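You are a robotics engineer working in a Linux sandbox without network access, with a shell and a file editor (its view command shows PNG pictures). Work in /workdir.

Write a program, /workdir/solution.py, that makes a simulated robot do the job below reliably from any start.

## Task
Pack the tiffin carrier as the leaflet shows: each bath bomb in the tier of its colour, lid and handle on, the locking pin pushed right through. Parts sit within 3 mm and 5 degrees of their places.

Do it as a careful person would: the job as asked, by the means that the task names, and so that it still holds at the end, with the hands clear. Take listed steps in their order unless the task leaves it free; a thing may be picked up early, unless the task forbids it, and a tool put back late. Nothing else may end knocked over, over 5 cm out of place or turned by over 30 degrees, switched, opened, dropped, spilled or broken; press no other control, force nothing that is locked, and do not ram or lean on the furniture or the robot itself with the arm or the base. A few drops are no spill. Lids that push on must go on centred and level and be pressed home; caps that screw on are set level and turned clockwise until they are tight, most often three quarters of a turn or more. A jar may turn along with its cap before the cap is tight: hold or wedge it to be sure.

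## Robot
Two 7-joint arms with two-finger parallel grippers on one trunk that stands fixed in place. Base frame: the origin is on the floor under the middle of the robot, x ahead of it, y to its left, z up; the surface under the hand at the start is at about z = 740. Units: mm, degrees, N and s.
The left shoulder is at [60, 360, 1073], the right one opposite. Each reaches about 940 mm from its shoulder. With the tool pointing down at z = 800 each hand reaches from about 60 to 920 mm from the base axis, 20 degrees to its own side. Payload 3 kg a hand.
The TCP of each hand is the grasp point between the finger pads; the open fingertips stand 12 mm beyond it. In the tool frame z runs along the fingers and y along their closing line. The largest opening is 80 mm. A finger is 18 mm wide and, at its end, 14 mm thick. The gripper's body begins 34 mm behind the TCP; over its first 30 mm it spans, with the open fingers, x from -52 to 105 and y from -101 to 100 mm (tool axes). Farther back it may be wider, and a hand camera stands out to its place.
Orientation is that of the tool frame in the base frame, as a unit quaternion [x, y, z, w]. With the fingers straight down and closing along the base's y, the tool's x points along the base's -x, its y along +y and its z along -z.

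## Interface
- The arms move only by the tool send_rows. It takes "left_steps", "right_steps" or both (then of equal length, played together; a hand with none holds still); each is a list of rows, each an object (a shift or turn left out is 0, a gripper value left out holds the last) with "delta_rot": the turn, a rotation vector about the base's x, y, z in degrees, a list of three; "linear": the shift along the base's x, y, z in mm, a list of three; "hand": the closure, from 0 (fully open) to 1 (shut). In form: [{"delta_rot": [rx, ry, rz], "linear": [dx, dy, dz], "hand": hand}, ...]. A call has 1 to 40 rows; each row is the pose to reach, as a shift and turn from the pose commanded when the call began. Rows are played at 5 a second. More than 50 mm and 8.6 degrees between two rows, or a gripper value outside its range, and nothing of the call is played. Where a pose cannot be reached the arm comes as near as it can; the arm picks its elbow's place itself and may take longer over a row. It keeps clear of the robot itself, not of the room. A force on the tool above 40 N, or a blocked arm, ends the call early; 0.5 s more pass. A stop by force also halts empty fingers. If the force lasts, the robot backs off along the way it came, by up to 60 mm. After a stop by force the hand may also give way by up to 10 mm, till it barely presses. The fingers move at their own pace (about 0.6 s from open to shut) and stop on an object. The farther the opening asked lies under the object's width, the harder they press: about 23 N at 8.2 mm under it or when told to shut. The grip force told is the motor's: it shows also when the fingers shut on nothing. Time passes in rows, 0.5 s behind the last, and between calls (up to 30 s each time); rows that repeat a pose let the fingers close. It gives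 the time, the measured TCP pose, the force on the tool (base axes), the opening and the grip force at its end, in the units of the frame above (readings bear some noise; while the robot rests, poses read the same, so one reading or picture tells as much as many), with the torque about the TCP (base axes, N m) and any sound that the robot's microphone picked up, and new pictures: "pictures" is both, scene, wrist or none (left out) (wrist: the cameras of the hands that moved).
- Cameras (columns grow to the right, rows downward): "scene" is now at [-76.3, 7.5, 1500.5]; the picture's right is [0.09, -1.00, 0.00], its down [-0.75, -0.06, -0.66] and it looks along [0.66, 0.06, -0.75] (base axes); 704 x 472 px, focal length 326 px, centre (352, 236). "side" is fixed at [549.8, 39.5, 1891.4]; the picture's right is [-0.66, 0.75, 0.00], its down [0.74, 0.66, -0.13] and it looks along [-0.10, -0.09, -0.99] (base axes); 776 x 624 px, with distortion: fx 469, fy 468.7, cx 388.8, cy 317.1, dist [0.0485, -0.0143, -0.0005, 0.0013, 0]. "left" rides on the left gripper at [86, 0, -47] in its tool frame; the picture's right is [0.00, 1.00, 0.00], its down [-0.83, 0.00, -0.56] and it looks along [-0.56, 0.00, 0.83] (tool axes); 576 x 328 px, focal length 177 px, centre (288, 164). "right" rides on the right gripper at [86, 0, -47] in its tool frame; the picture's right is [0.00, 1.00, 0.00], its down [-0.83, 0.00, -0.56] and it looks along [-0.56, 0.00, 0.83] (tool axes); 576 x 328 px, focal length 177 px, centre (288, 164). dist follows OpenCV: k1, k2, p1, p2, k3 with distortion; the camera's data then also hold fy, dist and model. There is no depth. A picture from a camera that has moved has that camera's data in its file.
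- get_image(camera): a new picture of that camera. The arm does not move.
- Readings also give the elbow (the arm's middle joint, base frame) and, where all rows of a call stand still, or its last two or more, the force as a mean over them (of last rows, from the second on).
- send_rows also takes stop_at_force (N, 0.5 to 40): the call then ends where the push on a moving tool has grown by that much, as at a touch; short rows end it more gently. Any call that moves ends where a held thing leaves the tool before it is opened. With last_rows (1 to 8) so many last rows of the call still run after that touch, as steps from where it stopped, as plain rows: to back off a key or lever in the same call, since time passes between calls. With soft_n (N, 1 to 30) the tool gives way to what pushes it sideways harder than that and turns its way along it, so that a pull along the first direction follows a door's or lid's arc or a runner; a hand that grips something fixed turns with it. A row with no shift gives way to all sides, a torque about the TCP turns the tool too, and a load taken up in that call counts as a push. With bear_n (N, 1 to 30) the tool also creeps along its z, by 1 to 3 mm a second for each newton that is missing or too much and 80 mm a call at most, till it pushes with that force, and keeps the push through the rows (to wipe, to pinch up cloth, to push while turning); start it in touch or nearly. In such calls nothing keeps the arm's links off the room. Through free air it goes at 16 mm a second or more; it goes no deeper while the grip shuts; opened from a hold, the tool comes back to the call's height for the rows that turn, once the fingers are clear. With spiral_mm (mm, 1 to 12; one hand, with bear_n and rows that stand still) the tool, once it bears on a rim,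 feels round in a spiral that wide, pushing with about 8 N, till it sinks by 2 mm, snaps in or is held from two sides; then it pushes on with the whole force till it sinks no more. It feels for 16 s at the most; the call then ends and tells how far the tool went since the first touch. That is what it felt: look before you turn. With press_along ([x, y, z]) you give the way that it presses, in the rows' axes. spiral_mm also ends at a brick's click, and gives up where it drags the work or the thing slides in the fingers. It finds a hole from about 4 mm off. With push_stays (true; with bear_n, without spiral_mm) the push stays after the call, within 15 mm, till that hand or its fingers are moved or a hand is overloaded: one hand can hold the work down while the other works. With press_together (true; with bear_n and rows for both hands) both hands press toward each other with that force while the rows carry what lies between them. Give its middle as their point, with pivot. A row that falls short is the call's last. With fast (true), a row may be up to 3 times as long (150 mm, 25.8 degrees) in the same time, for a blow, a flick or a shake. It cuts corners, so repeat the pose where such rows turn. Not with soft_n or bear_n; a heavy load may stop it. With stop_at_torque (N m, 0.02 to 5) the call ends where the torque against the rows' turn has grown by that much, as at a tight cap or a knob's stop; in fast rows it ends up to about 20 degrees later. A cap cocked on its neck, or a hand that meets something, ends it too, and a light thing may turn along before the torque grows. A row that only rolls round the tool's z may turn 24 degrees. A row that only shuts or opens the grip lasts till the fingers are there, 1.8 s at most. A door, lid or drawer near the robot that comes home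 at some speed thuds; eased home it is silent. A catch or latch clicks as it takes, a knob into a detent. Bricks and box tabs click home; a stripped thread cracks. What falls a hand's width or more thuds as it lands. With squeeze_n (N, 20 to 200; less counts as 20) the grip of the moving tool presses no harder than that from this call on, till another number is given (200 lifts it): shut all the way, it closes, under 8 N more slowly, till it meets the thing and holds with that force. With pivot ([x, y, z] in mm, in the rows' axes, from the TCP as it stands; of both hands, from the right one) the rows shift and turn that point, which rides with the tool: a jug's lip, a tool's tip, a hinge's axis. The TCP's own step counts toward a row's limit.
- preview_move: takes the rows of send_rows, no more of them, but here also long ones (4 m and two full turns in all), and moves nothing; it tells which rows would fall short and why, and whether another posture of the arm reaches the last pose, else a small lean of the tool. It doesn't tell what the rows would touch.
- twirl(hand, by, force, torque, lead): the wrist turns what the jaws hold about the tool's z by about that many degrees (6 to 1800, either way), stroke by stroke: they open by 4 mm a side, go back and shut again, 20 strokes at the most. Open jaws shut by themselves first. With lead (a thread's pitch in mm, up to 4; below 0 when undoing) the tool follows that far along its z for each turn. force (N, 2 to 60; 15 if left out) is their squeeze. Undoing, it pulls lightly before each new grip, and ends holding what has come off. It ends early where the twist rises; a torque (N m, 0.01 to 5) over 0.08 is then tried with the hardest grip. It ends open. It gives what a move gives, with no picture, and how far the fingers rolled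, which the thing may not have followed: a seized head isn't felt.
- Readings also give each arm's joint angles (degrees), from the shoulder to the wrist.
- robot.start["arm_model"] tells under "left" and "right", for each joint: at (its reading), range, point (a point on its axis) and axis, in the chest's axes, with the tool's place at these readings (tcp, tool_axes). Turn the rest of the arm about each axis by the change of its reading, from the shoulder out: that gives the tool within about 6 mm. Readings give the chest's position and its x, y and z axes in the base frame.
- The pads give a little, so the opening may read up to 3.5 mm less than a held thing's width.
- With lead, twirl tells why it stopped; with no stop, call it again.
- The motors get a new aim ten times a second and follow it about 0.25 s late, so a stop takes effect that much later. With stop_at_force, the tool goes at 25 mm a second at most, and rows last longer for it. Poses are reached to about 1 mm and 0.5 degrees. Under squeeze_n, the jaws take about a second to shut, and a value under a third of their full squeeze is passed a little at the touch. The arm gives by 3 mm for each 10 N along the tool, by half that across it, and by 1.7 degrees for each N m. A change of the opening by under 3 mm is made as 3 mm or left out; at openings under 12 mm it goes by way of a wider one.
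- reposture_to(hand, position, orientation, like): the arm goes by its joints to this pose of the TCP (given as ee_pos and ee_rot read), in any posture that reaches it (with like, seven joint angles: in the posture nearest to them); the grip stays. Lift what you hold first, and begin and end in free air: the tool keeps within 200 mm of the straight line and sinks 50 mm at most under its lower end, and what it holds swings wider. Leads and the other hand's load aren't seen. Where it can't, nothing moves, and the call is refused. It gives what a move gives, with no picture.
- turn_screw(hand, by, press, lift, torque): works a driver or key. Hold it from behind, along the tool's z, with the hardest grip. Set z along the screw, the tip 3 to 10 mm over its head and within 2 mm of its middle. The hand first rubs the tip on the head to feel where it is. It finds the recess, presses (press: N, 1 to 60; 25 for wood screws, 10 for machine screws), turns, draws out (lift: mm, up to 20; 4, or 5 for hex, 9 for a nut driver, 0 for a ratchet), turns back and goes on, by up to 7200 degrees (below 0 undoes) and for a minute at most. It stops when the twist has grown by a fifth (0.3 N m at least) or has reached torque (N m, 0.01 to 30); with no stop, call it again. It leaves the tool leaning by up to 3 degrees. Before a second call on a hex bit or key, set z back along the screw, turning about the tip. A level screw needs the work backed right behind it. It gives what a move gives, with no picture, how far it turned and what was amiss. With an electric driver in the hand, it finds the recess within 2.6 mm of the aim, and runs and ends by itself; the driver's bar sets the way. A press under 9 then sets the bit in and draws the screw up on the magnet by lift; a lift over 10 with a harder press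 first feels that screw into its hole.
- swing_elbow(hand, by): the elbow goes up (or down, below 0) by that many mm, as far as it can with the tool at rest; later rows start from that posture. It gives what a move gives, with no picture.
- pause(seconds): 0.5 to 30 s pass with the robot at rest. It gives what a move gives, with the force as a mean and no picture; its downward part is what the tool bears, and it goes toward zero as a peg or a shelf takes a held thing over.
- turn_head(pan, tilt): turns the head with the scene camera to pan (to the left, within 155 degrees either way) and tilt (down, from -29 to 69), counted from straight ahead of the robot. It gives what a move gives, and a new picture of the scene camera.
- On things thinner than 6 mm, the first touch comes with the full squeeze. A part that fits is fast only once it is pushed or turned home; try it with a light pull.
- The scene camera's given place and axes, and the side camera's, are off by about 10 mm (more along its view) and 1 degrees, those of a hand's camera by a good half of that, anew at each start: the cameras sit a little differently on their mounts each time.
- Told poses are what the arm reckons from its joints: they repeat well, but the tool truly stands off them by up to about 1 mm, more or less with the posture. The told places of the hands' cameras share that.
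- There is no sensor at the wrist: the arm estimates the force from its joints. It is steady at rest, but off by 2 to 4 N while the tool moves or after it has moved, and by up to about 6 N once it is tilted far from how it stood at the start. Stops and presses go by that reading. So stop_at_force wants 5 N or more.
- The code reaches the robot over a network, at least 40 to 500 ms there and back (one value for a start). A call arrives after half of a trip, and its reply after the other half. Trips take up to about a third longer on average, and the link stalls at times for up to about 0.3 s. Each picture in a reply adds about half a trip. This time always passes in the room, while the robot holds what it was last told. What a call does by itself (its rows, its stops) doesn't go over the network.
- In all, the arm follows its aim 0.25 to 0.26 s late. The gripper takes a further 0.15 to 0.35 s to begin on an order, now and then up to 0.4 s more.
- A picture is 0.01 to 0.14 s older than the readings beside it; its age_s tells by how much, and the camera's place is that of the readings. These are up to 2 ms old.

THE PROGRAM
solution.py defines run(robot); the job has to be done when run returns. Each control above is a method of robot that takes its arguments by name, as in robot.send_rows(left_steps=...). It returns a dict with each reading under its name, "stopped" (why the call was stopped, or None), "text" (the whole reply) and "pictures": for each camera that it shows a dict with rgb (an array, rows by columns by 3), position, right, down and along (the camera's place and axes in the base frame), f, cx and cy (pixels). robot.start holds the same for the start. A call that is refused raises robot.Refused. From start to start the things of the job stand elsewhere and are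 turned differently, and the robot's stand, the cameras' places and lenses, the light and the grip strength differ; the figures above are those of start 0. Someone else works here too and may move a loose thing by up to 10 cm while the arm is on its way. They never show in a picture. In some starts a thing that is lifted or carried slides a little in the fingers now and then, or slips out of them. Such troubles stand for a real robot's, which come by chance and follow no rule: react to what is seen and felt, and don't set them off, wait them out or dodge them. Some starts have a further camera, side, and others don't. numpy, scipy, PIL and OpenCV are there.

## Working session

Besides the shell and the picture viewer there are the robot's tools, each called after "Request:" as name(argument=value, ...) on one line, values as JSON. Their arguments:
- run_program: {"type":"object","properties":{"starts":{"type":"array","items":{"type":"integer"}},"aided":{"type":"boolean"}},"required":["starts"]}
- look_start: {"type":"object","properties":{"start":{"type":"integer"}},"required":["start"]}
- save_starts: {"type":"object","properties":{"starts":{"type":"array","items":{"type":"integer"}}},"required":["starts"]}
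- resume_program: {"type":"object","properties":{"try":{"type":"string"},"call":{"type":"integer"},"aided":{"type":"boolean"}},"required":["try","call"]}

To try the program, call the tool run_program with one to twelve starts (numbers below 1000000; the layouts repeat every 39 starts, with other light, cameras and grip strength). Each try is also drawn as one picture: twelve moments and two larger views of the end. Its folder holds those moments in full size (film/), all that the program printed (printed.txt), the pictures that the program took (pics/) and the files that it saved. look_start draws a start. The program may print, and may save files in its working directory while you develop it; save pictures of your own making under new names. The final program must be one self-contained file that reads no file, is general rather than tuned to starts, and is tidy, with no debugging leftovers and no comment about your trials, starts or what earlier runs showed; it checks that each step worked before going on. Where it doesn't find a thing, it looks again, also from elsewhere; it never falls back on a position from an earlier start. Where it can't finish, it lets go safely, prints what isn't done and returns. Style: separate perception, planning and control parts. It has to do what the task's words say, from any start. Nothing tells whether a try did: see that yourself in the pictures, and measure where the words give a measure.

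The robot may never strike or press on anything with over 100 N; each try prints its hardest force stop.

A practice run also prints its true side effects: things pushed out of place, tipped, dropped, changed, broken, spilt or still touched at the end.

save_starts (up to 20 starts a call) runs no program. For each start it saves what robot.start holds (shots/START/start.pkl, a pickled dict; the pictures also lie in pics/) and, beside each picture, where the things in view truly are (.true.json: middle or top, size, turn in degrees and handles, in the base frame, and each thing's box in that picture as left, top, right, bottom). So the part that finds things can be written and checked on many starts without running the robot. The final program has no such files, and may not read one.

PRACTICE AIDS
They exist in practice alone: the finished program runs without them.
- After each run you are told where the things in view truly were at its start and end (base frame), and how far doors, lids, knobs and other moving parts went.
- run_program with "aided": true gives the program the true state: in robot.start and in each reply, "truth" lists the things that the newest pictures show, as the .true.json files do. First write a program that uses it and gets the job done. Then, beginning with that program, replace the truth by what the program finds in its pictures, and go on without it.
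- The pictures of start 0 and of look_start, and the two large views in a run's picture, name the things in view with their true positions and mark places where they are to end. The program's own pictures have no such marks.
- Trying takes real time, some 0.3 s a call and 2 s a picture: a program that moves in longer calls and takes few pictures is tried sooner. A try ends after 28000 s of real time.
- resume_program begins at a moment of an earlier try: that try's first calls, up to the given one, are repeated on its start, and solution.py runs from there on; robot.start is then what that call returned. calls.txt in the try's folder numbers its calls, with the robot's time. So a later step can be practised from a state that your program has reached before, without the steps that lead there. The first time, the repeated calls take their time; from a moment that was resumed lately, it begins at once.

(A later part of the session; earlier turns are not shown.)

```bash
cd /workdir && cat src/g_job.py
```

```text
# ======================================================================================
# The job
# ======================================================================================

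GUARD = 8.0  # the force at which a move near other things ends
MOVED = 12.0  # a thing that is this far from where it was expected calls for a new plan
TIGHT = 4.0  # the same for a part in or on another
CAUGHT = 4.5  # a guided part that stays this far behind the hand has caught on something
EASE = 2.0  # how far the hand rises before it lets go of a tier
CLOSE = 230.0  # from farther off a picture doesn't tell whether a part sits right
DELIVERIES = 4  # after so many with one grasp, a part is laid down and taken anew
ATTEMPTS = 28  # for each step
STRETCH = 14  # after so many rows of a route the grip and the posture are checked
SAG = 12.0  # an elbow that has sunk this far is swung up again
TWISTED = 70.0  # an arm that has drifted this far from its planned posture is parked and set anew


class Packer:
    """Works through the steps, and decides each move from what was last seen and felt."""

    def __init__(self, robot):
        self.rig, self.scene = Rig(robot), Scene()
        self.planner, self.steps = Planner(self.rig, self.scene), leaflet_steps(self.scene)
        self.grasp = None  # by which the part in hand was taken
        self.failures = []  # the hands and grasps that were tried in vain since a part was last taken
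        self.deliveries = 0  # begun with that grasp
        self.attempts = Counter()
        self.astray = {}  # things that aren't where they were, each with the point around which to seek it
        self.fallen = set()  # things that have left a hand or a seat
        self.ways = {}  # for each part, the way on which it was last bound for the frame

    # ---- Moving about

    def go(self, hand, tool):
        """Takes the hand to a pose. Gives False if there is no free way."""
        rig, legs = self.rig, self.planner.route(hand, tool)
        if not legs:
            return False
        for stretch in (poses[first:first + STRETCH] for poses in legs for first in range(0, len(poses), STRETCH)):
            arrived, stopped = rig.follow(hand, stretch), rig.reading["stopped"]
            self.check_hold()
            if (sag := self.planner.twist(hand)[1]) > SAG:
                rig.raise_elbow(hand, sag)
            if not arrived:
                self.planner.kinematics[hand].doubtful.append(tool)
                raise Trouble(f"the {hand} arm didn't get there: {stopped or 'it fell short'}")
        rig.trim(hand, tool)
        return True

    def park(self, hand):
        """Takes the hand up and aside, where its arm has room to untwist."""
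        if (self.planner.parked(hand) or self.go(hand, parking(hand))) and self.planner.twist(hand)[0] > TWISTED / 2:
            self.rig.reposture(hand, self.planner.posture(hand, parking(hand)))

    def visit(self, hand, tool):
        """Like go, with the other arm out of the way, and if need be by way of the hand's parking place."""
        self.park(other(hand))
        if self.planner.twist(hand)[0] < TWISTED * (1.5 if self.scene.held() else 1) and self.go(hand, tool):
            return True
        self.park(hand)
        return self.go(hand, tool)

    def placed(self, thing):
        return thing.placed(self.rig.tools)

    def step_of(self, part):
        return next(step for step in self.steps if step.part is part)

    # ---- Looking

    def pictures(self, lookouts):
        """Yields a picture from each lookout that can be reached."""
        for hand, tool in lookouts:
            if self.visit(hand, tool):
                yield self.rig.view(hand)

    def survey(self):
        """Looks over the table with both hands, finds all things and learns how the cameras sit."""
        scene = self.scene
        for hand in HANDS:
            self.park(hand)
        views = list(self.pictures(self.planner.lookouts()))
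        plain = [part for part in (*scene.tiers, *scene.bombs, scene.lid) if scene.find(views, part, least=0.15)]
        scene.fit(views, plain, (6, 4, 2.5, 2), calibrate=True)
        for part in scene.parts:
            if not scene.find(views, part):
                self.astray[part] = self.placed(part)[:3, 3] if part.known else None
        scene.find(views, scene.rest)
        scene.find_leaflet(views)
        for hand in reversed(HANDS):
            views += self.pictures(self.planner.close_ups(hand))
        scene.fit(views, [part for part in scene.parts if part not in self.astray], (4, 2.5, 1.5), calibrate=True)

    def seek(self, part):
        """Looks for a part from one place after another, till the pictures agree on it."""
        around, views = self.astray[part], []
        for view in self.pictures(self.planner.lookouts(part, around)):
            views.append(view)
            if part in self.scene.bombs:  # it may lie in a tier that it has shoved aside, which has to be found first
                self.check_neighbours(view)
                if any(tier in self.astray for tier in self.scene.tiers):
                    return
            if self.scene.find_again(views, part, around if len(views) < 5 else None, self.ways.get(part)):
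                del self.astray[part]
                if part.parent is self.scene.frame:
                    self.inspect_filling(part, view.hand)
                return
        self.attempts[self.due().part] += ATTEMPTS // 4
        if part in self.scene.bombs and (tier := self.step_of(part).target) in self.scene.loose_tiers():
            del self.astray[part]  # unless it lies flat, it can't be told from its own tier
            part.parent, part.pose = tier, ASKEW
        raise Trouble(f"the {part} is nowhere to be seen")

    def lose(self, thing, why="isn't where it was"):
        """Notes that a thing has to be sought on the table."""
        last = self.placed(thing)
        self.astray[thing] = np.r_[last[:2, 3], TABLE]
        if thing.parent is not None:
            self.fallen.add(thing)
            thing.parent, thing.pose = None, pose(self.astray[thing]) @ spin(Z, bearing(last[:, 0])) @ thing.stances[0]
        raise Trouble(f"the {thing} {why}")

    def check_hold(self):
        load = self.scene.held()
        if load and not self.rig.holds(load.parent, self.grasp.width):
            self.lose(load, "has left the fingers")

    def measure(self, views, thing):
        """Measures a thing. If it isn't where it was, it is sought close by; farther off, one picture isn't trusted."""
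        scene, lowest = self.scene, thing.lineage[-2]
        if thing in self.fallen and thing.parent is None and not thing.perches:
            scene.reconsider(views, thing)
        share, length = scene.track(views, thing)
        least = SEEN / 2 if thing.overturned else SEEN  # its rim lies in its own shade
        if share >= least or (length < LEAST_OUTLINE and thing.parent is not None):
            return
        last = lowest.pose
        found = scene.find(views[-1:], lowest, last[:3, 3], least=max(SEEN, share + 0.1))
        lowest.pose = min((lowest.pose @ twin for twin in lowest.twins), key=partial(offset, lowest, last))
        if norm((lowest.pose - last)[:3, 3]) > MOVED or (not found and share < FAINT):
            self.lose(lowest)

    def measure_load(self, views):
        """Measures the part in hand, which may have slid or turned. Gives False if it can't be made out."""
        part = self.scene.held()
        share, length = self.scene.track(views, part)
        return share >= SEEN or length < LEAST_OUTLINE or self.scene.find_in_hand(views, part) or share >= FAINT

    def check_neighbours(self, view):
        """Finds or notes the parts on the table that the picture doesn't show where they were."""
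        for part in self.scene.parts:
            if part.known and part.parent is None and part not in self.astray:
                share, length = self.scene.support([view], part, 3)
                if length > 40 and share < SEEN / 2:
                    self.astray[part] = self.placed(part)[:3, 3]

    def check_bomb(self, view, thing):
        """If the thing is a filled tier on the table, makes sure that the bath bomb is still inside."""
        for bomb in [bomb for bomb in self.scene.bombs if bomb.parent is thing and thing.parent is None]:
            if thing.overturned:  # it is taken to lie beneath, till a picture tells otherwise
                bomb.parent, bomb.pose = None, shift(*thing.pose[:2, 3], TABLE)
                self.fallen.add(bomb)
            elif not (bomb.stuck or self.scene.find_in_tier(view, bomb, thing)):
                self.lose(bomb, "isn't in its tier")

    # ---- Taking

    def approach(self, step, part, hand, grasp):
        """Brings the open fingers around a part, and corrects their way by sight."""
        rig, expected, views = self.rig, self.placed(part), []
        standoff = backed_off(expected @ grasp.tool)
        rig.grip(hand, grasp.opening)
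        if not self.visit(hand, standoff):
            self.failures.append((hand, grasp))
            raise Trouble(f"there is no free way to the {part}")
        for distance in (30, LAST_STRETCH if grasp.spread else 0):
            views.append(rig.view(hand))
            self.measure(views, part.parent or part)
            if len(views) == 1:
                self.check_neighbours(views[0])
                self.check_bomb(views[0], part.parent or part)
            if offset(part, self.placed(part), expected) > (TIGHT if part.parent else MOVED):
                raise Trouble(f"the {part} has moved")
            if not all(map(self.settled, itertools.takewhile(lambda earlier: earlier is not step, self.steps))):
                raise Trouble("an earlier step has come undone")
            if not rig.slide(hand, backed_off(self.placed(part) @ grasp.tool, distance), GUARD):
                self.failures.append((hand, grasp))
                rig.slide(hand, standoff)
                raise Trouble(f"the hand met something on its way to the {part}")
        if grasp.spread:
            rig.grip(hand, grasp.spread)
            rig.slide(hand, rig.aims[hand] @ shift(z=LAST_STRETCH), GUARD)

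    def pick(self, step):
        if step.part.parent in self.scene.tiers and len(self.failures) > 2:
            step.part.pose = ASKEW
        rig, choice = self.rig, self.planner.taking(step, self.failures)
        if choice is None:
            self.lose(step.part.lineage[-2], "can't be taken as it seems to lie")
        part, hand, grasp = choice
        self.approach(step, part, hand, grasp)
        rig.grip(hand, 0)
        if not rig.holds(hand, grasp.width):
            self.failures.append((hand, grasp))
            rig.grip(hand, min(grasp.opening, rig.openings[hand] + 12))  # any wider, they might jam in a tier
            rig.slide(hand, backed_off(rig.aims[hand]))
            raise Trouble(f"the fingers missed the {part}")
        on_target = part.parent is self.scene.frame
        shortfall = (inv(rig.tools[hand]) @ self.placed(part) @ grasp.tool)[2, 3]
        self.grasp, self.failures, self.deliveries, part.parent = grasp, [], 0, hand
        part.pose = part.gripped = shift(z=shortfall) @ inv(grasp.tool)
        if on_target:
            self.withdraw(self.step_of(part))
        else:
            rig.slide(hand, shift(z=LIFT) @ rig.aims[hand])
        self.check_hold()
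        self.measure_load([rig.view(hand)])

    # ---- Placing

    def watch(self, step, way):
        """Posts the free hand where its camera makes out the held part, if there is such a place."""
        mate = other(step.part.parent)
        for post in itertools.islice(self.planner.watch_posts(step, way), 3):
            if self.go(mate, post):
                view = self.rig.view(mate)
                self.check_hold()
                share, length = self.scene.support([view], step.part, 5)
                if share > SEEN and length > LEAST_OUTLINE:
                    return

    def compare(self, step, stroke=None):
        """Measures the held part and its target in the hand's picture, and in the other hand's if that is watching.

        After a guided stroke the target can't be far: the part may at most have dragged it along."""
        self.check_hold()
        part, hand = step.part, step.part.parent
        views = [self.rig.view(camera) for camera in (other(hand), hand) if not self.planner.parked(camera)]
        if step.target and stroke is None:
            self.measure(views, step.target)
        elif step.target:
            self.scene.track(views, step.target, stroke * (1, 1, 0))
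        if step.target in self.scene.tiers:  # a bath bomb has no outline against its own tier
            return
        if not self.measure_load(views) and step.target:
            raise Trouble(f"the {part} can't be made out in the hand")
        if step.target and len(views) > 1:
            self.scene.fit(views, [step.target, part], (2.5, 1.5))
            if self.scene.support(views[:1], part)[0] >= SEEN:
                part.gripped = part.pose

    def align(self, step, stop):
        """Brings the part, which is still free, to a stop of its way."""
        part, hand, rig = step.part, step.part.parent, self.rig
        for leeway in (1, 1, 1.2, 1.5, 2, 2):
            self.compare(step)
            goal = self.planner.goal(step, stop)
            miss = offset(part, self.placed(part), goal)
            if miss < step.tolerance * leeway:
                return
            rig.aims[hand] = rig.tools[hand]
            if miss > MOVED or not rig.slide(hand, goal @ inv(part.pose), GUARD):
                break
        raise Trouble(f"the {part} isn't over its place")

    def insert(self, step, way):
        """Takes the held part along its way to its seat."""
        part, hand, rig, goal = step.part, step.part.parent, self.rig, partial(self.planner.goal, step)
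        self.align(step, way[0])
        for stop in way[1:step.free]:
            rig.slide(hand, goal(stop) @ inv(part.pose), GUARD)
            self.align(step, stop)
        start, tool = goal(way[step.free - 1])[:3, 3], rig.aims[hand]
        strokes = [goal(stop)[:3, 3] - start for stop in way[step.free:]]
        forward = unit(strokes[-1])
        strokes[-1] += step.press * forward
        for stop, stroke, before in zip(way[step.free:], strokes, [0] + strokes):
            rig.slide(hand, pose(stroke) @ tool, GUARD)
            self.compare(step, stroke - before)
            if step.target and (goal(stop) - self.placed(part))[:3, 3] @ forward > CAUGHT:
                raise Trouble(f"the {part} is caught")

    def withdraw(self, step):
        """Draws the held part straight back out of its target."""
        hand = step.part.parent
        self.rig.slide(hand, pose(self.planner.way_out(step)) @ self.rig.aims[hand], 2 * GUARD)

    def let_go(self, step, seat):
        part, hand, rig = step.part, step.part.parent, self.rig
        if part in self.scene.tiers:  # the inner finger opens over the bath bomb, and must not brush it
            rig.slide(hand, shift(z=EASE) @ rig.aims[hand])
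        rig.release(hand, self.grasp.release)
        tool = rig.aims[hand]
        if step.target in self.scene.tiers:  # there is so little room that the bomb or the tier may come along
            rig.slide(hand, backed_off(tool, 12))
            if rig.grip(hand, 40) > 44:
                rig.grip(hand, 0)
                part.pose = part.gripped = inv(self.grasp.tool) @ shift(z=-step.drop)
                raise Trouble(f"the {part} stayed in the fingers")
        part.parent, part.pose = step.target, seat
        rig.slide(hand, backed_off(tool))

    def close_looks(self, hand, thing):
        """Yields pictures of a thing from close by: from where the hand is if that will do, then from other sides."""
        placed = self.placed(thing)
        if norm((self.rig.tools[hand] @ CAMERA - placed)[:3, 3]) < CLOSE:
            yield self.rig.view(hand)
        yield from self.pictures(self.planner.side_views(hand, placed))

    def inspect_stack(self, step, way, hand):
        """Looks whether a part that was let go sits on its seat in the frame, and else where it is."""
        part, scene, views, share = step.part, self.scene, [], 0
        for view in self.close_looks(hand, part):
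            views.append(view)
            part.pose = way[-1]
            (self.measure if len(views) > 1 else scene.track)(views, scene.frame)
            share = scene.find_on_way(views, part, way, FAINT)
            if share and seated(step):
                part.pose = way[-1]
                return
        if share < SEEN:
            self.lose(part)

    def inspect_filling(self, part, hand):
        """For a filled tier or its bath bomb: looks whether that lies in the tier's middle, and else where it is."""
        scene, views, spots = self.scene, [], []
        for bomb in [bomb for bomb in scene.bombs if part in bomb.lineage and bomb.parent in scene.tiers]:
            for view in self.close_looks(hand, bomb):
                views.append(view)
                (self.measure if len(views) > 1 else scene.track)(views, bomb.lineage[-2])
                if scene.find_in_tier(view, bomb, bomb.parent):
                    spots.append(bomb.pose[:3, 3])
                    bomb.pose = pose(np.mean(spots, 0))
                    if seated(self.step_of(bomb)):
                        return
            if not spots:
                self.lose(bomb, "isn't in its tier")

    def deliver(self, step):
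        """Takes the held part to its seat, or else to a lay-by on the table; with no step, to any lay-by."""
        part, choice = self.scene.held(), self.planner.putting(step, self.grasp)
        aim, way = choice or self.planner.putting(None, self.grasp) or (None, None)
        hand = part.parent
        if aim and aim.target is self.scene.frame:
            self.ways[part] = way
        if not (way and self.visit(hand, self.planner.goal(aim, way[0]) @ inv(part.pose))):
            raise Trouble(f"there is no way to put the {part} down")
        if aim.marks and (part is self.scene.pin or self.deliveries > 1):
            self.watch(aim, way)
        try:
            self.insert(aim, way)
        except Trouble:
            if self.scene.held():
                self.withdraw(aim)
            else:
                self.rig.slide(hand, backed_off(self.rig.aims[hand]))
            raise
        self.let_go(aim, shift(z=-aim.drop) @ (aim.ways[0] if part is self.scene.pin and not aim.target else way)[-1])
        if aim.target is None:
            self.measure([self.rig.view(hand)], part)
        elif aim.target is self.scene.frame:
            self.inspect_stack(aim, way, hand)
        self.inspect_filling(part, hand)

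    # ---- The whole

    def settled(self, step):
        """Whether to leave a step be. A bath bomb that won't come to its tier's middle is left inside as it is."""
        part, target = step[:2]
        inside = part in self.scene.bombs and part.parent is target and not part.stuck
        return seated(step) or (inside and self.attempts[part] > ATTEMPTS / 2)

    def due(self):
        return next((step for step in self.steps if not self.settled(step)), None)

    def advance(self, step):
        load = self.scene.held()
        sought = [thing for thing in self.astray if not load or thing is step.target]
        if sought:
            self.seek(min(sought, key=lambda thing: thing in self.scene.bombs))
        elif load:
            self.deliveries += 1
            self.deliver(step if load in (step.part, step.target) and self.deliveries <= DELIVERIES else None)
        else:
            self.pick(step)

    def work(self):
        self.survey()
        while (step := self.due()) and self.attempts[step.part] < ATTEMPTS:
            try:
                self.advance(step)
            except Trouble as trouble:
                print(f"Trying anew: {trouble}.")
            self.attempts[step.part] += 1

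    def set_down(self):
        """As a last resort, lowers the held part till it touches something, and lets go of it."""
        part, rig = self.scene.held(), self.rig
        hand = part.parent
        rig.slide(hand, shift(z=TABLE - rig.tools[hand][2, 3]) @ rig.tools[hand], GUARD)
        part.parent, part.pose = None, self.placed(part)
        rig.release(hand, self.grasp.release)
        rig.slide(hand, backed_off(rig.aims[hand]))

    def finish(self):
        """Puts away what is still held, and takes both hands clear."""
        for put_away in (partial(self.deliver, None), partial(self.deliver, None), self.set_down):
            with suppress(Trouble):
                if self.scene.held():
                    put_away()
        for hand in HANDS * 2:
            with suppress(Trouble):
                self.park(hand)


def run(robot):
    packer = Packer(robot)
    try:
        packer.work()
    except Exception as error:  # whatever the cause, nothing is to be left hanging in a hand
        print(f"Giving up: {error}.")
    packer.finish()
    for step in itertools.filterfalse(seated, packer.steps):
        print(f"Not done: the {step.part} isn't in its place.")
```

```bash
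cd /workdir && cat src/c_scene.py
```

```text
# How far a fit may move a thing, in mm and degrees along and about its parent's axes.
STANDING = np.array([4, 4, 0.05, 0.02, 0.02, 4])
LOOSE = np.array([3, 3, 3, 3, 3, 3])
PLAY = np.array([0.7, 0.7, 0.1, 0.1, 0.1, 1.5])  # of a part on its seat
GRIPPED = np.array([1.2, 1.5, 2.5, 2, 3, 1.5])
# The share of a thing's outline that has to lie on edges of the picture: anywhere, and where it is expected.
SEEN, FAINT = 0.45, 0.33
CLEAR, CERTAIN = 0.6, 0.72  # the same where any pose is open, and where no other pose need be tried
LEAST_OUTLINE = 20  # with fewer points of its outline in view, a thing counts as out of sight


class Scene:
    """All things of the job, and the means to find them and to measure their poses in pictures."""

    def __init__(self):
        self.frame, self.lid, self.handle, self.pin = make_frame(), make_lid(), make_handle(), make_pin()
        self.rest, self.leaflet = make_rest(), make_leaflet()
        self.tiers, self.bombs = [make_tier(c) for c in COLOURS], [make_bomb(c) for c in COLOURS]
        self.parts = [*self.tiers, *self.bombs, self.lid, self.frame, self.handle, self.pin]
        self.things = [*self.parts, self.rest, self.leaflet]

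    def known(self):
        return [thing for thing in self.things if thing.known]

    def members(self, thing):
        """The thing and all that it carries."""
        return [member for member in self.known() if thing in member.lineage]

    def held(self):
        return next((part for part in self.parts if part.parent in HANDS), None)

    def loose_tiers(self):
        """The tiers that stand on the table."""
        return [tier for tier in self.tiers if tier.known and tier.parent is None and tier.standing]

    def slack(self, thing, views):
        """Height and lean are left to a fit only where they are open, and on the table only with several pictures."""
        if thing is self.pin and all(view.hand == thing.parent for view in views):
            return GRIPPED * (1, 1, 0.4, 1, 0.1, 1)  # its own hand's camera sees it edge on
        if thing.parent in HANDS:
            return GRIPPED
        return LOOSE if thing.parent is self.frame or (len(views) > 2 if thing.perches else not thing.level) else STANDING

    def fit(self, views, things, reaches=(4, 2.5, 1.5), calibrate=False):
        """Moves the things till their outlines lie on the pictures' edges; with calibrate the cameras' mounts, too.

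        Every picture but the last is allowed a small error of its arm's pose, and every part they carry its play."""
        eyes = list({view.eye for view in views}) if calibrate else []
        riders = [member for thing in things for member in self.members(thing) if member not in things]
        slots = {item: 6 * k + np.arange(6) for k, item in enumerate([*things, *riders, *eyes, *views])}
        spreads = [self.slack(thing, views) for thing in things] + [PLAY] * len(riders) + [np.repeat((6.0, 0.7), 3)] * len(eyes)
        total = np.zeros(6 * len(slots))
        for view in views:
            doubt = 1 if calibrate else 0.001 if view is views[-1] else 1 if view.hand == views[-1].hand else 3
            spreads.append(np.repeat((0.35, 0.05), 3) * doubt)
            total[slots[view]] = view.arm_error
        stiffness = np.concatenate(spreads) ** -2.0
        for thing in things:
            if thing.parent in HANDS:
                total[slots[thing]] = difference(thing.pose @ inv(thing.gripped), np.eye(4))
        for reach in reaches:
            contours = [Contour(view, member, self.known()) for view in views for member in (*things, *riders)]
            terms = [self.linearised(contour, reach, slots) for contour in contours if len(contour) >= 5]
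            step = np.zeros_like(total)
            for tolerance in (reach, reach / 2, reach / 3, reach / 4):
                matrix, pull = np.diag(stiffness), -stiffness * total
                for columns, slopes, offsets, weights in terms:
                    weights = weights / (1 + ((offsets - slopes @ step[columns]) / tolerance) ** 2) / 0.8 ** 2
                    # An outline that is half a pixel too wide or too narrow all round says little about the range.
                    weighted = (slopes - weights @ slopes / (weights.sum() + 0.5 ** -2)) * weights[:, None]
                    matrix[np.ix_(columns, columns)] += weighted.T @ slopes
                    pull[columns] += weighted.T @ offsets
                step = np.linalg.solve(matrix, pull)
            for thing, spread in zip(things, spreads):
                pivot = np.eye(4) if thing.parent in HANDS else thing.pose
                motion = step[slots[thing]] * ((1, 1, 0, 0, 0, 1) if spread is STANDING else 1)
                thing.pose = moved(pivot, motion) @ inv(pivot) @ thing.pose
            for eye in eyes:
                eye.correction = moved(eye.correction, step[slots[eye]])
            for view in views:
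                view.nudge(step[slots[view]])
            for item in (*things, *eyes, *views):
                total[slots[item]] += step[slots[item]]

    @staticmethod
    def linearised(contour, reach, slots):
        """A contour's offsets from the picture's edges, and how they change with the unknowns that bear on them."""
        view = contour.view
        points, gradients = contour.gradients()
        blocks = {}
        for thing in filter(slots.__contains__, contour.thing.lineage):
            parent = thing.parent_pose(view.tools)
            blocks[thing] = levers(points, gradients, parent, (parent if thing.parent in HANDS else view.place(thing))[:3, 3])
        if view.eye in slots:
            blocks[view.eye] = -levers(points, gradients, view.told, view.camera[:3, 3])
        if contour.thing.holder != view.hand:
            blocks[view] = -levers(points, gradients, np.eye(4), view.camera[:3, 3])
        return np.concatenate([slots[item] for item in blocks]), np.hstack(list(blocks.values())), *contour.measure(reach)

    def support(self, views, thing, tolerance=1.5):
        """The share of the visible outline of a thing and its load that lies on edges, and that outline's length."""
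        hits = length = 0
        for view, member in itertools.product(views, self.members(thing)):
            contour = Contour(view, member, self.known())
            if len(contour):
                offsets, weights = contour.measure(max(2, tolerance))
                hits, length = hits + ((np.abs(offsets) < tolerance) & (weights > 0.25)).sum(), length + len(contour)
        return hits / (length + 5), length

    def likeness(self, thing):
        """The thing with its load as one body, whose topmost member comes first."""
        members = self.members(thing)
        if len(members) <= 1:
            return thing
        tools = dict.fromkeys(HANDS, np.eye(4))
        frames = {member: inv(thing.placed(tools)) @ member.placed(tools) for member in members}
        members.sort(key=lambda member: -carry(frames[member], member.solids[0].centre)[2])
        solids = [solid.at(frames[member]) for member in members if member not in self.bombs for solid in member.solids]
        return Thing(thing.name, solids, twins=thing.twins)

    def adopt(self, views, thing, matches, tries=3):
        """Fits the thing from the likeliest of some (score, pose). Leaves it at the best, and gives its support."""
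        matches, best = sorted(matches, key=lambda match: -match[0])[:tries], (0.0, 0.0, None)
        for score, thing.pose in matches:
            if score > 0.6 * matches[0][0]:
                self.fit(views, [thing], (6, 4, 2.5))
                if thing in self.tiers and thing.parent is None:
                    thing.pose = thing.pose @ spin(Z, lug_bearing(views, thing))
                    self.fit(views, [thing], (2,))
                share, length = self.support(views, thing, 2)
                share *= length >= LEAST_OUTLINE and not self.mistaken(views, thing, share)
                best = max(best, (share * score, share, thing.pose), key=lambda match: match[0])
        thing.pose = best[2]
        return best[1]

    def mistaken(self, views, thing, share):
        """Whether a round part was fitted to a spot where the pictures show another thing that looks much the same."""
        radii = {part: np.ptp(part.corners[:, 1]) / 2 for part in (*self.bombs, *self.tiers, self.frame)
                 if part.known and part.parent is None and abs(part.pose[2, 3] - TABLE) < 3}

        def overlaps(rival):
            if thing in radii and rival in radii:
                return norm((rival.pose - thing.pose)[:2, 3]) < radii[rival] + radii[thing] - 8
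            points = carry(inv(views[-1].place(thing)) @ views[-1].place(rival), rival.cloud)
            return thing in self.bombs and thing.solids[0].distance(points).min() < -6

        return any(rival is not thing and overlaps(rival) and self.support(views, rival, 3)[0] >= max(SEEN, 0.8 * share)
                   for rival in self.known())

    def find(self, views, thing, around=None, radius=150, least=SEEN):
        """Seeks a thing on the table, everywhere or near a point. Gives its support; if that is too low, 0 and no change."""
        before, body = (thing.parent, thing.pose), self.likeness(thing)
        thing.parent = None
        starts = sightings(views, body, (*thing.stances, *thing.perches), around, radius)
        share = self.adopt(views, thing, [climb(views, body, start, scatter_on_table) for start in starts])
        if share < least:
            thing.parent, thing.pose, share = *before, 0.0
        return share

    def find_fallen(self, views, part, around, least):
        """Like find, for a part that may lean, lie on its side or rest on another thing."""
        before, body = (part.parent, part.pose), self.likeness(part)
        part.parent = None
        starts = sightings(views, body, [shift(z=height) for height in range(5, 200, 20)], around, 250)
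        climbs = sorted((climb(views, body, start, scatter_freely) for start in starts), key=lambda match: -match[0])
        turns = [np.eye(4)] + [spin(Z, yaw) @ spin(X, 90) for yaw in range(0, 360, 30)]
        poses, spots, centre = [], [], body.solids[0].centre
        for _, found in climbs:
            if len(spots) < 3 and all(norm(carry(found, centre) - spot) > 15 for spot in spots):
                spots.append(carry(found, centre))
                poses += [found] + [pose(spots[-1]) @ turn @ pose(-centre) for turn in turns]
        # Upside down a round part looks much the same, so the more upright pose is preferred.
        matches = [(1 + 0.1 * placed[2, 2], placed) for placed in poses if placed[2, 2] > -0.5 or part.perches]
        share = self.adopt(views, part, matches, len(matches))
        if share < least:
            part.parent, part.pose, share = *before, 0.0
        return share

    def find_on_way(self, views, part, way, least):
        """Like find, for a part that has left the hand on its way into the frame, wherever on that way it rests."""
        def support_at(placed):
            part.pose = placed
            return self.support(views, part, 2)[0]

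        before, part.parent = (part.parent, part.pose), self.frame
        part.pose = max(leg(way[1], way[-1], 2.5), key=support_at)
        share, length = self.track(views, part)
        if share < least or length < LEAST_OUTLINE:
            part.parent, part.pose, share = *before, 0.0
        return share

    def find_again(self, views, part, around, way):
        """Seeks a lost part, given the way on which it was last bound for the frame. Gives whether it is found.

        Two pictures may agree that it lies in a tier, on that way or on the table. Any other pose takes three, and so does
        a part that may lean on the rest."""
        if len(views) < (3 if part.perches else 2):
            return False
        before = part.parent, part.pose
        for tier in self.empty_tiers(views[-1]) if part in self.bombs else ():
            spots = [part.pose[:3, 3] for view in views[-2:] if self.find_in_tier(view, part, tier)]
            if len(spots) == 2 and norm(spots[1] - spots[0]) < 4:
                return True
            part.parent, part.pose = before
        share = self.find_on_way(views[-3:], part, way, SEEN) if way else 0
        share = self.find(views[-6:], part, around, least=max(SEEN, share + 0.1)) or share
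        if share >= CERTAIN or len(views) < 3:
            return share >= CERTAIN
        if part.grasps and self.find_fallen(views[-3:], part, around, max(CLEAR, share + 0.1)):
            in_frame = inv(self.frame.pose) @ part.pose
            if way and min(norm((in_frame - stop)[:3] @ (*part.middle, 1)) for stop in leg(way[1], way[-1], 5)) < 12:
                part.parent, part.pose = self.frame, in_frame
            for tier in self.loose_tiers() if part in self.bombs else ():
                if norm((part.pose @ (*part.middle, 1) - tier.pose[:, 3])[:2]) < 40:
                    part.parent, part.pose = tier, ASKEW
                    break
            return True
        return share > 0

    def find_leaflet(self, views):
        """The leaflet stands behind the work and faces the robot. Its white alone doesn't tell it from a wall."""
        spots = np.array([shift(x, y, TABLE) @ spin(Z, yaw)
                          for x in range(600, 950, 7) for y in range(-300, 401, 50) for yaw in range(-114, -65, 4)])
        starts = spots[np.argsort(-resemblance(views, self.leaflet, spots))[:3]]
        self.adopt(views, self.leaflet, [climb(views, self.leaflet, start, scatter_on_table) for start in starts])

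    def track(self, views, thing, drag=0):
        """Measures a thing that should be close to where it is believed, and gives its support and its outline's length.

        It may also have been dragged a part of the given way, or have slid down in the fingers; a tier on the table may
        have its lugs elsewhere. A fit from such a start has to be clearly the better one."""
        before, best = (thing.pose, thing.gripped), (-1,)
        if thing.parent in HANDS:
            drag = views[-1].tools[thing.parent][2, :3] * -14
        trials = [(np.eye(4), (2.5, 1.5), 1.2), (np.eye(4), (6, 4, 2.5, 1.5), 1)]
        if norm(drag) > 5:
            trials += [(pose(drag * part), (4, 2.5, 1.5), 1) for part in (0.25, 0.5, 0.75, 1)]
        if thing in self.tiers and thing.parent is None:
            trials.append((thing.pose @ spin(Z, lug_bearing(views, thing)) @ inv(thing.pose), (4, 2.5, 1.5), 1))
        for motion, reaches, favour in trials:
            thing.pose, thing.gripped = (motion @ start for start in before)
            self.fit(views, [thing], reaches)
            share, length = self.support(views, thing)
            best = max(best, (favour * share ** 2 * length, share, length, thing.pose, thing.gripped), key=lambda t: t[0])
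            if share > 0.85 and length > 60:
                break
        _, share, length, *fitted = best
        thing.pose, thing.gripped = fitted if share >= FAINT and length >= LEAST_OUTLINE else before
        return share, length

    def reconsider(self, views, part):
        """A fall may have left a part leaning, or turned it over. It is taken to have, if that fits clearly better."""
        share = self.track(views, part)[0]
        best, trials = (max(CLEAR, share + 0.1), part.solids, part.pose), [(part.solids, shift(z=1) @ part.pose)]
        if part in self.tiers:
            trials.append((part.solids, part.pose @ turned_over(TIER_RIM)))
        if part in self.bombs:  # it is handled the same either way up
            trials.append(([solid.at(turned_over(BOMB_TOP)) for solid in part.solids], part.pose))
        for part.solids, part.pose in trials:
            best = max(best, (self.track(views, part)[0], part.solids, part.pose), key=lambda trial: trial[0])
        _, part.solids, part.pose = best

    def empty_tiers(self, view):
        """Yields the tiers that are believed empty and that the picture shows from close above."""
        for tier in self.tiers:
            if self.members(tier) == [tier] and tier.holder is None:
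                sight = (view.camera - view.place(tier))[:3, 3]
                if norm(sight) < 330 and angle_between(sight, Z) < 45 and self.track([view], tier)[0] >= SEEN:
                    yield tier

    def find_in_tier(self, view, bomb, tier):
        """Seeks a bath bomb on a tier's floor, where either face shows as a bright disc of its colour."""
        cell, others, seat = 0.5, [thing for thing in self.known() if thing is not bomb], tier.pose
        if tier.parent is self.frame:  # it has some play on its seat, and the bath bomb's place counts from its rim
            self.fit([view], [tier], (2.5, 1.5))
        placed, tier.pose = view.place(tier), seat
        grid = np.mgrid[-50:50:cell, -50:50:cell].transpose(1, 2, 0)
        points = carry(placed, np.dstack([grid, np.full(grid.shape[:2], TIER_FLOOR + BOMB_TOP - 1)]))
        pixels, ranges = view.project(points), norm(points - view.camera[:3, 3], axis=-1)[::4, ::4]
        clear = view.trace(pixels[::4, ::4].reshape(-1, 2), others)[0].reshape(ranges.shape) > ranges
        clear = cv2.erode(np.kron(clear, np.ones((4, 4))) * sample(view.open_sight, pixels), np.ones((9, 9)))
        colour, radii = bomb.solids[0].material, norm(np.mgrid[-60:61, -60:61], axis=0) * cell
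        coloured = 1 if colour == tier.solids[0].material else view.shows(colour, pixels)
        brightness = np.log(sample(view.rgb, pixels).max(-1) * coloured + 10)

        def mean(inner, outer):
            ring = ((radii >= inner) & (radii < outer)).astype(float)
            return cv2.filter2D(brightness * clear, -1, ring) / (cv2.filter2D(clear, -1, ring) + 1e-6)

        score = np.maximum(*(mean(edge - 2.5, edge) - mean(edge, edge + 2.5) for edge in (23.5, 25)))
        best = np.unravel_index((score * (norm(grid, axis=-1) < 18)).argmax(), score.shape)
        found = score[best] > 0.28
        if found:
            bomb.parent, bomb.pose = tier, shift(*grid[best], TIER_FLOOR)
        return found

    def find_in_hand(self, views, part):
        """Seeks a part that may have slid or turned between the fingers."""
        before, body = part.pose, self.likeness(part)
        body.parent = part.parent
        score, part.gripped = climb(views, body, before, scatter_in_grip)
        found = self.adopt(views, part, [(score, part.gripped)]) >= SEEN
        part.pose = part.gripped = part.pose if found else before
        return found


@lru_cache(32)
def probes(thing):
    """For each material of a thing, points just inside and well outside its edges, with weights of either sign."""
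    groups, rng = {}, np.random.default_rng(0)
    for solid in thing.solids:
        start, end, first, second = solid.edges
        pick = rng.choice(len(start), 200, p=norm(end - start, axis=1) / norm(end - start, axis=1).sum())
        middle, outward = (start + end)[pick] / 2, unit(first + second)[pick]
        depth = np.clip(0.25 * solid.radius, 5, 25)
        inner = middle - outward * min(0.4 * thickness(solid), depth)
        outer = middle + outward * depth
        free = np.min([part.distance(outer) for part in thing.solids if part.material == solid.material], 0) > depth / 2
        count = int(np.clip(solid.radius * 1.2, 8, 70))
        groups.setdefault(solid.material, []).append(np.stack([inner[free][:count], outer[free][:count]], 1))
    pairs = {material: np.vstack(group) for material, group in groups.items()}
    shares = unit([len(pair) ** 0.25 for pair in pairs.values()]) ** 2
    return [(material, pair.reshape(-1, 3), np.tile((1, -1), len(pair)) * share / len(pair))
            for (material, pair), share in zip(pairs.items(), shares)]


def thickness(solid):
    return np.ptp(solid.corners @ solid.planes[:, :3].T, axis=0).min()


def resemblance(views, thing, poses):
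    """For each pose, how much more the thing's inside than its surroundings look like its materials."""
    total = np.zeros(len(poses))
    for view in views:
        frames = (inv(view.camera) @ thing.parent_pose(view.tools) @ poses).astype(np.float32)
        for material, points, weights in probes(thing):
            local = points.astype(np.float32) @ frames[:, :3, :3].transpose(0, 2, 1) + frames[:, None, :3, 3]
            total += view.shows(material, view.pixels(local)) @ weights
    return total


def sightings(views, thing, stances, around, radius):
    """Yields a pose for each stance and each spot of the table over which the pictures show the thing's main material."""
    mark, cell = thing.solids[0], 5.0
    grid = np.mgrid[150:1150:cell, -650:750:cell].transpose(1, 2, 0)
    for stance in stances:
        centre = carry(stance, mark.centre)
        points = np.dstack([grid, np.full(grid.shape[:2], TABLE + centre[2])])
        pixels = [view.project(points) for view in views]
        votes = sum(view.shows(mark.material, at) for view, at in zip(views, pixels))
        votes /= sum(sample(view.open_sight, at) for view, at in zip(views, pixels)) + 0.5
        size = 0.5 * mark.radius / cell
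        votes = cv2.GaussianBlur(votes, (0, 0), size) - cv2.GaussianBlur(votes, (0, 0), 2 * size)
        if around is not None:
            votes[norm(grid - around[:2], axis=-1) > radius] = 0
        peaks = (votes == cv2.dilate(votes, np.ones((7, 7)))) & (votes > max(0.3 * votes.max(), 0.01))
        for spot in grid[peaks][np.argsort(-votes[peaks])[:4]]:
            yield shift(*(spot - centre[:2]), TABLE) @ stance


def scatter_freely(thing, poses, scale, rng, shifts=(1, 1, 1), turns=(1, 1, 1)):
    """The poses, shifted and turned at random about the thing's main solid."""
    mark, count = thing.solids[0], len(poses)
    angles = rng.normal(0, np.where(rng.random((count, 1)) < scale, 120, 10 * scale), (count, 3)) * turns
    centres = poses[:, :3] @ (*mark.centre, 1) + rng.normal(0, scale * (4 + 0.15 * mark.radius), (count, 3)) * shifts
    poses[:, :3, :3] = Rotation.from_rotvec(angles, degrees=True).as_matrix() @ poses[:, :3, :3]
    poses[:, :3, 3] = centres - poses[:, :3, :3] @ mark.centre
    return poses


scatter_on_table = partial(scatter_freely, shifts=(1, 1, 0), turns=(0, 0, 1))


def scatter_in_grip(thing, poses, scale, rng):
    """The poses, slid and turned at random in the plane of the finger pads."""
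    steps = rng.normal(0, scale, (len(poses), 6)) * (5, 0.5, 5, 2, 12, 2)
    poses[:, :3] = Rotation.from_rotvec(steps[:, 3:], degrees=True).as_matrix() @ poses[:, :3]
    poses[:, :3, 3] += steps[:, :3]
    return poses


def climb(views, thing, start, scatter):
    """A random search from a pose toward more resemblance. Gives the best score and its pose."""
    rng, poses = np.random.default_rng(0), start[None]
    for scale in (1, 0.7, 0.5, 0.3, 0.15):
        parents = poses[rng.integers(len(poses), size=100 if thing.twins is ROUND else 240)]
        trials = np.vstack([poses, scatter(thing, parents, scale, rng)])
        scores = resemblance(views, thing, trials)
        poses = trials[np.argsort(-scores)[:8]]
    return scores.max(), poses[0]


def lug_bearing(views, tier):
    """How far the tier's lugs stand turned from where they are believed. They show as pairs of brass specks."""
    angles, body, total = np.radians(np.arange(0, 360, 2)), Solid("", disc(0, TIER_RIM + 1, 45.5)), np.zeros(180)
    rings = np.array([np.column_stack([radius * np.cos(angles), radius * np.sin(angles), np.full(180, height)])
                      for radius in (48, 50, 52) for height in (28, 32)])
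    for view in views:
        frame = view.place(tier)
        eye, pixels = carry(inv(frame), view.camera[:3, 3]), view.project(carry(frame, rings))
        clear = np.isinf(body.first_hit(eye, unit(rings.reshape(-1, 3) - eye))).reshape(-1, 180)
        clear &= sample(view.open_sight, pixels) > 0.99
        logs = np.log(sample(view.rgb, pixels) + 8)
        specks = np.minimum(norm(logs - median_filter(logs, (1, 21, 1), mode="wrap"), axis=-1), 0.5)
        specks *= clear * view.shows("brass", pixels)
        total += (specks - clear * specks.sum() / max(clear.sum(), 1)).mean(0) * min(1, 200 / norm(eye)) ** 2
    total = total[:90] + total[90:]
    return wrap(2.0 * (sum(np.roll(total, step) for step in (-6, -5, 5, 6)) - total).argmax(), 180)
```

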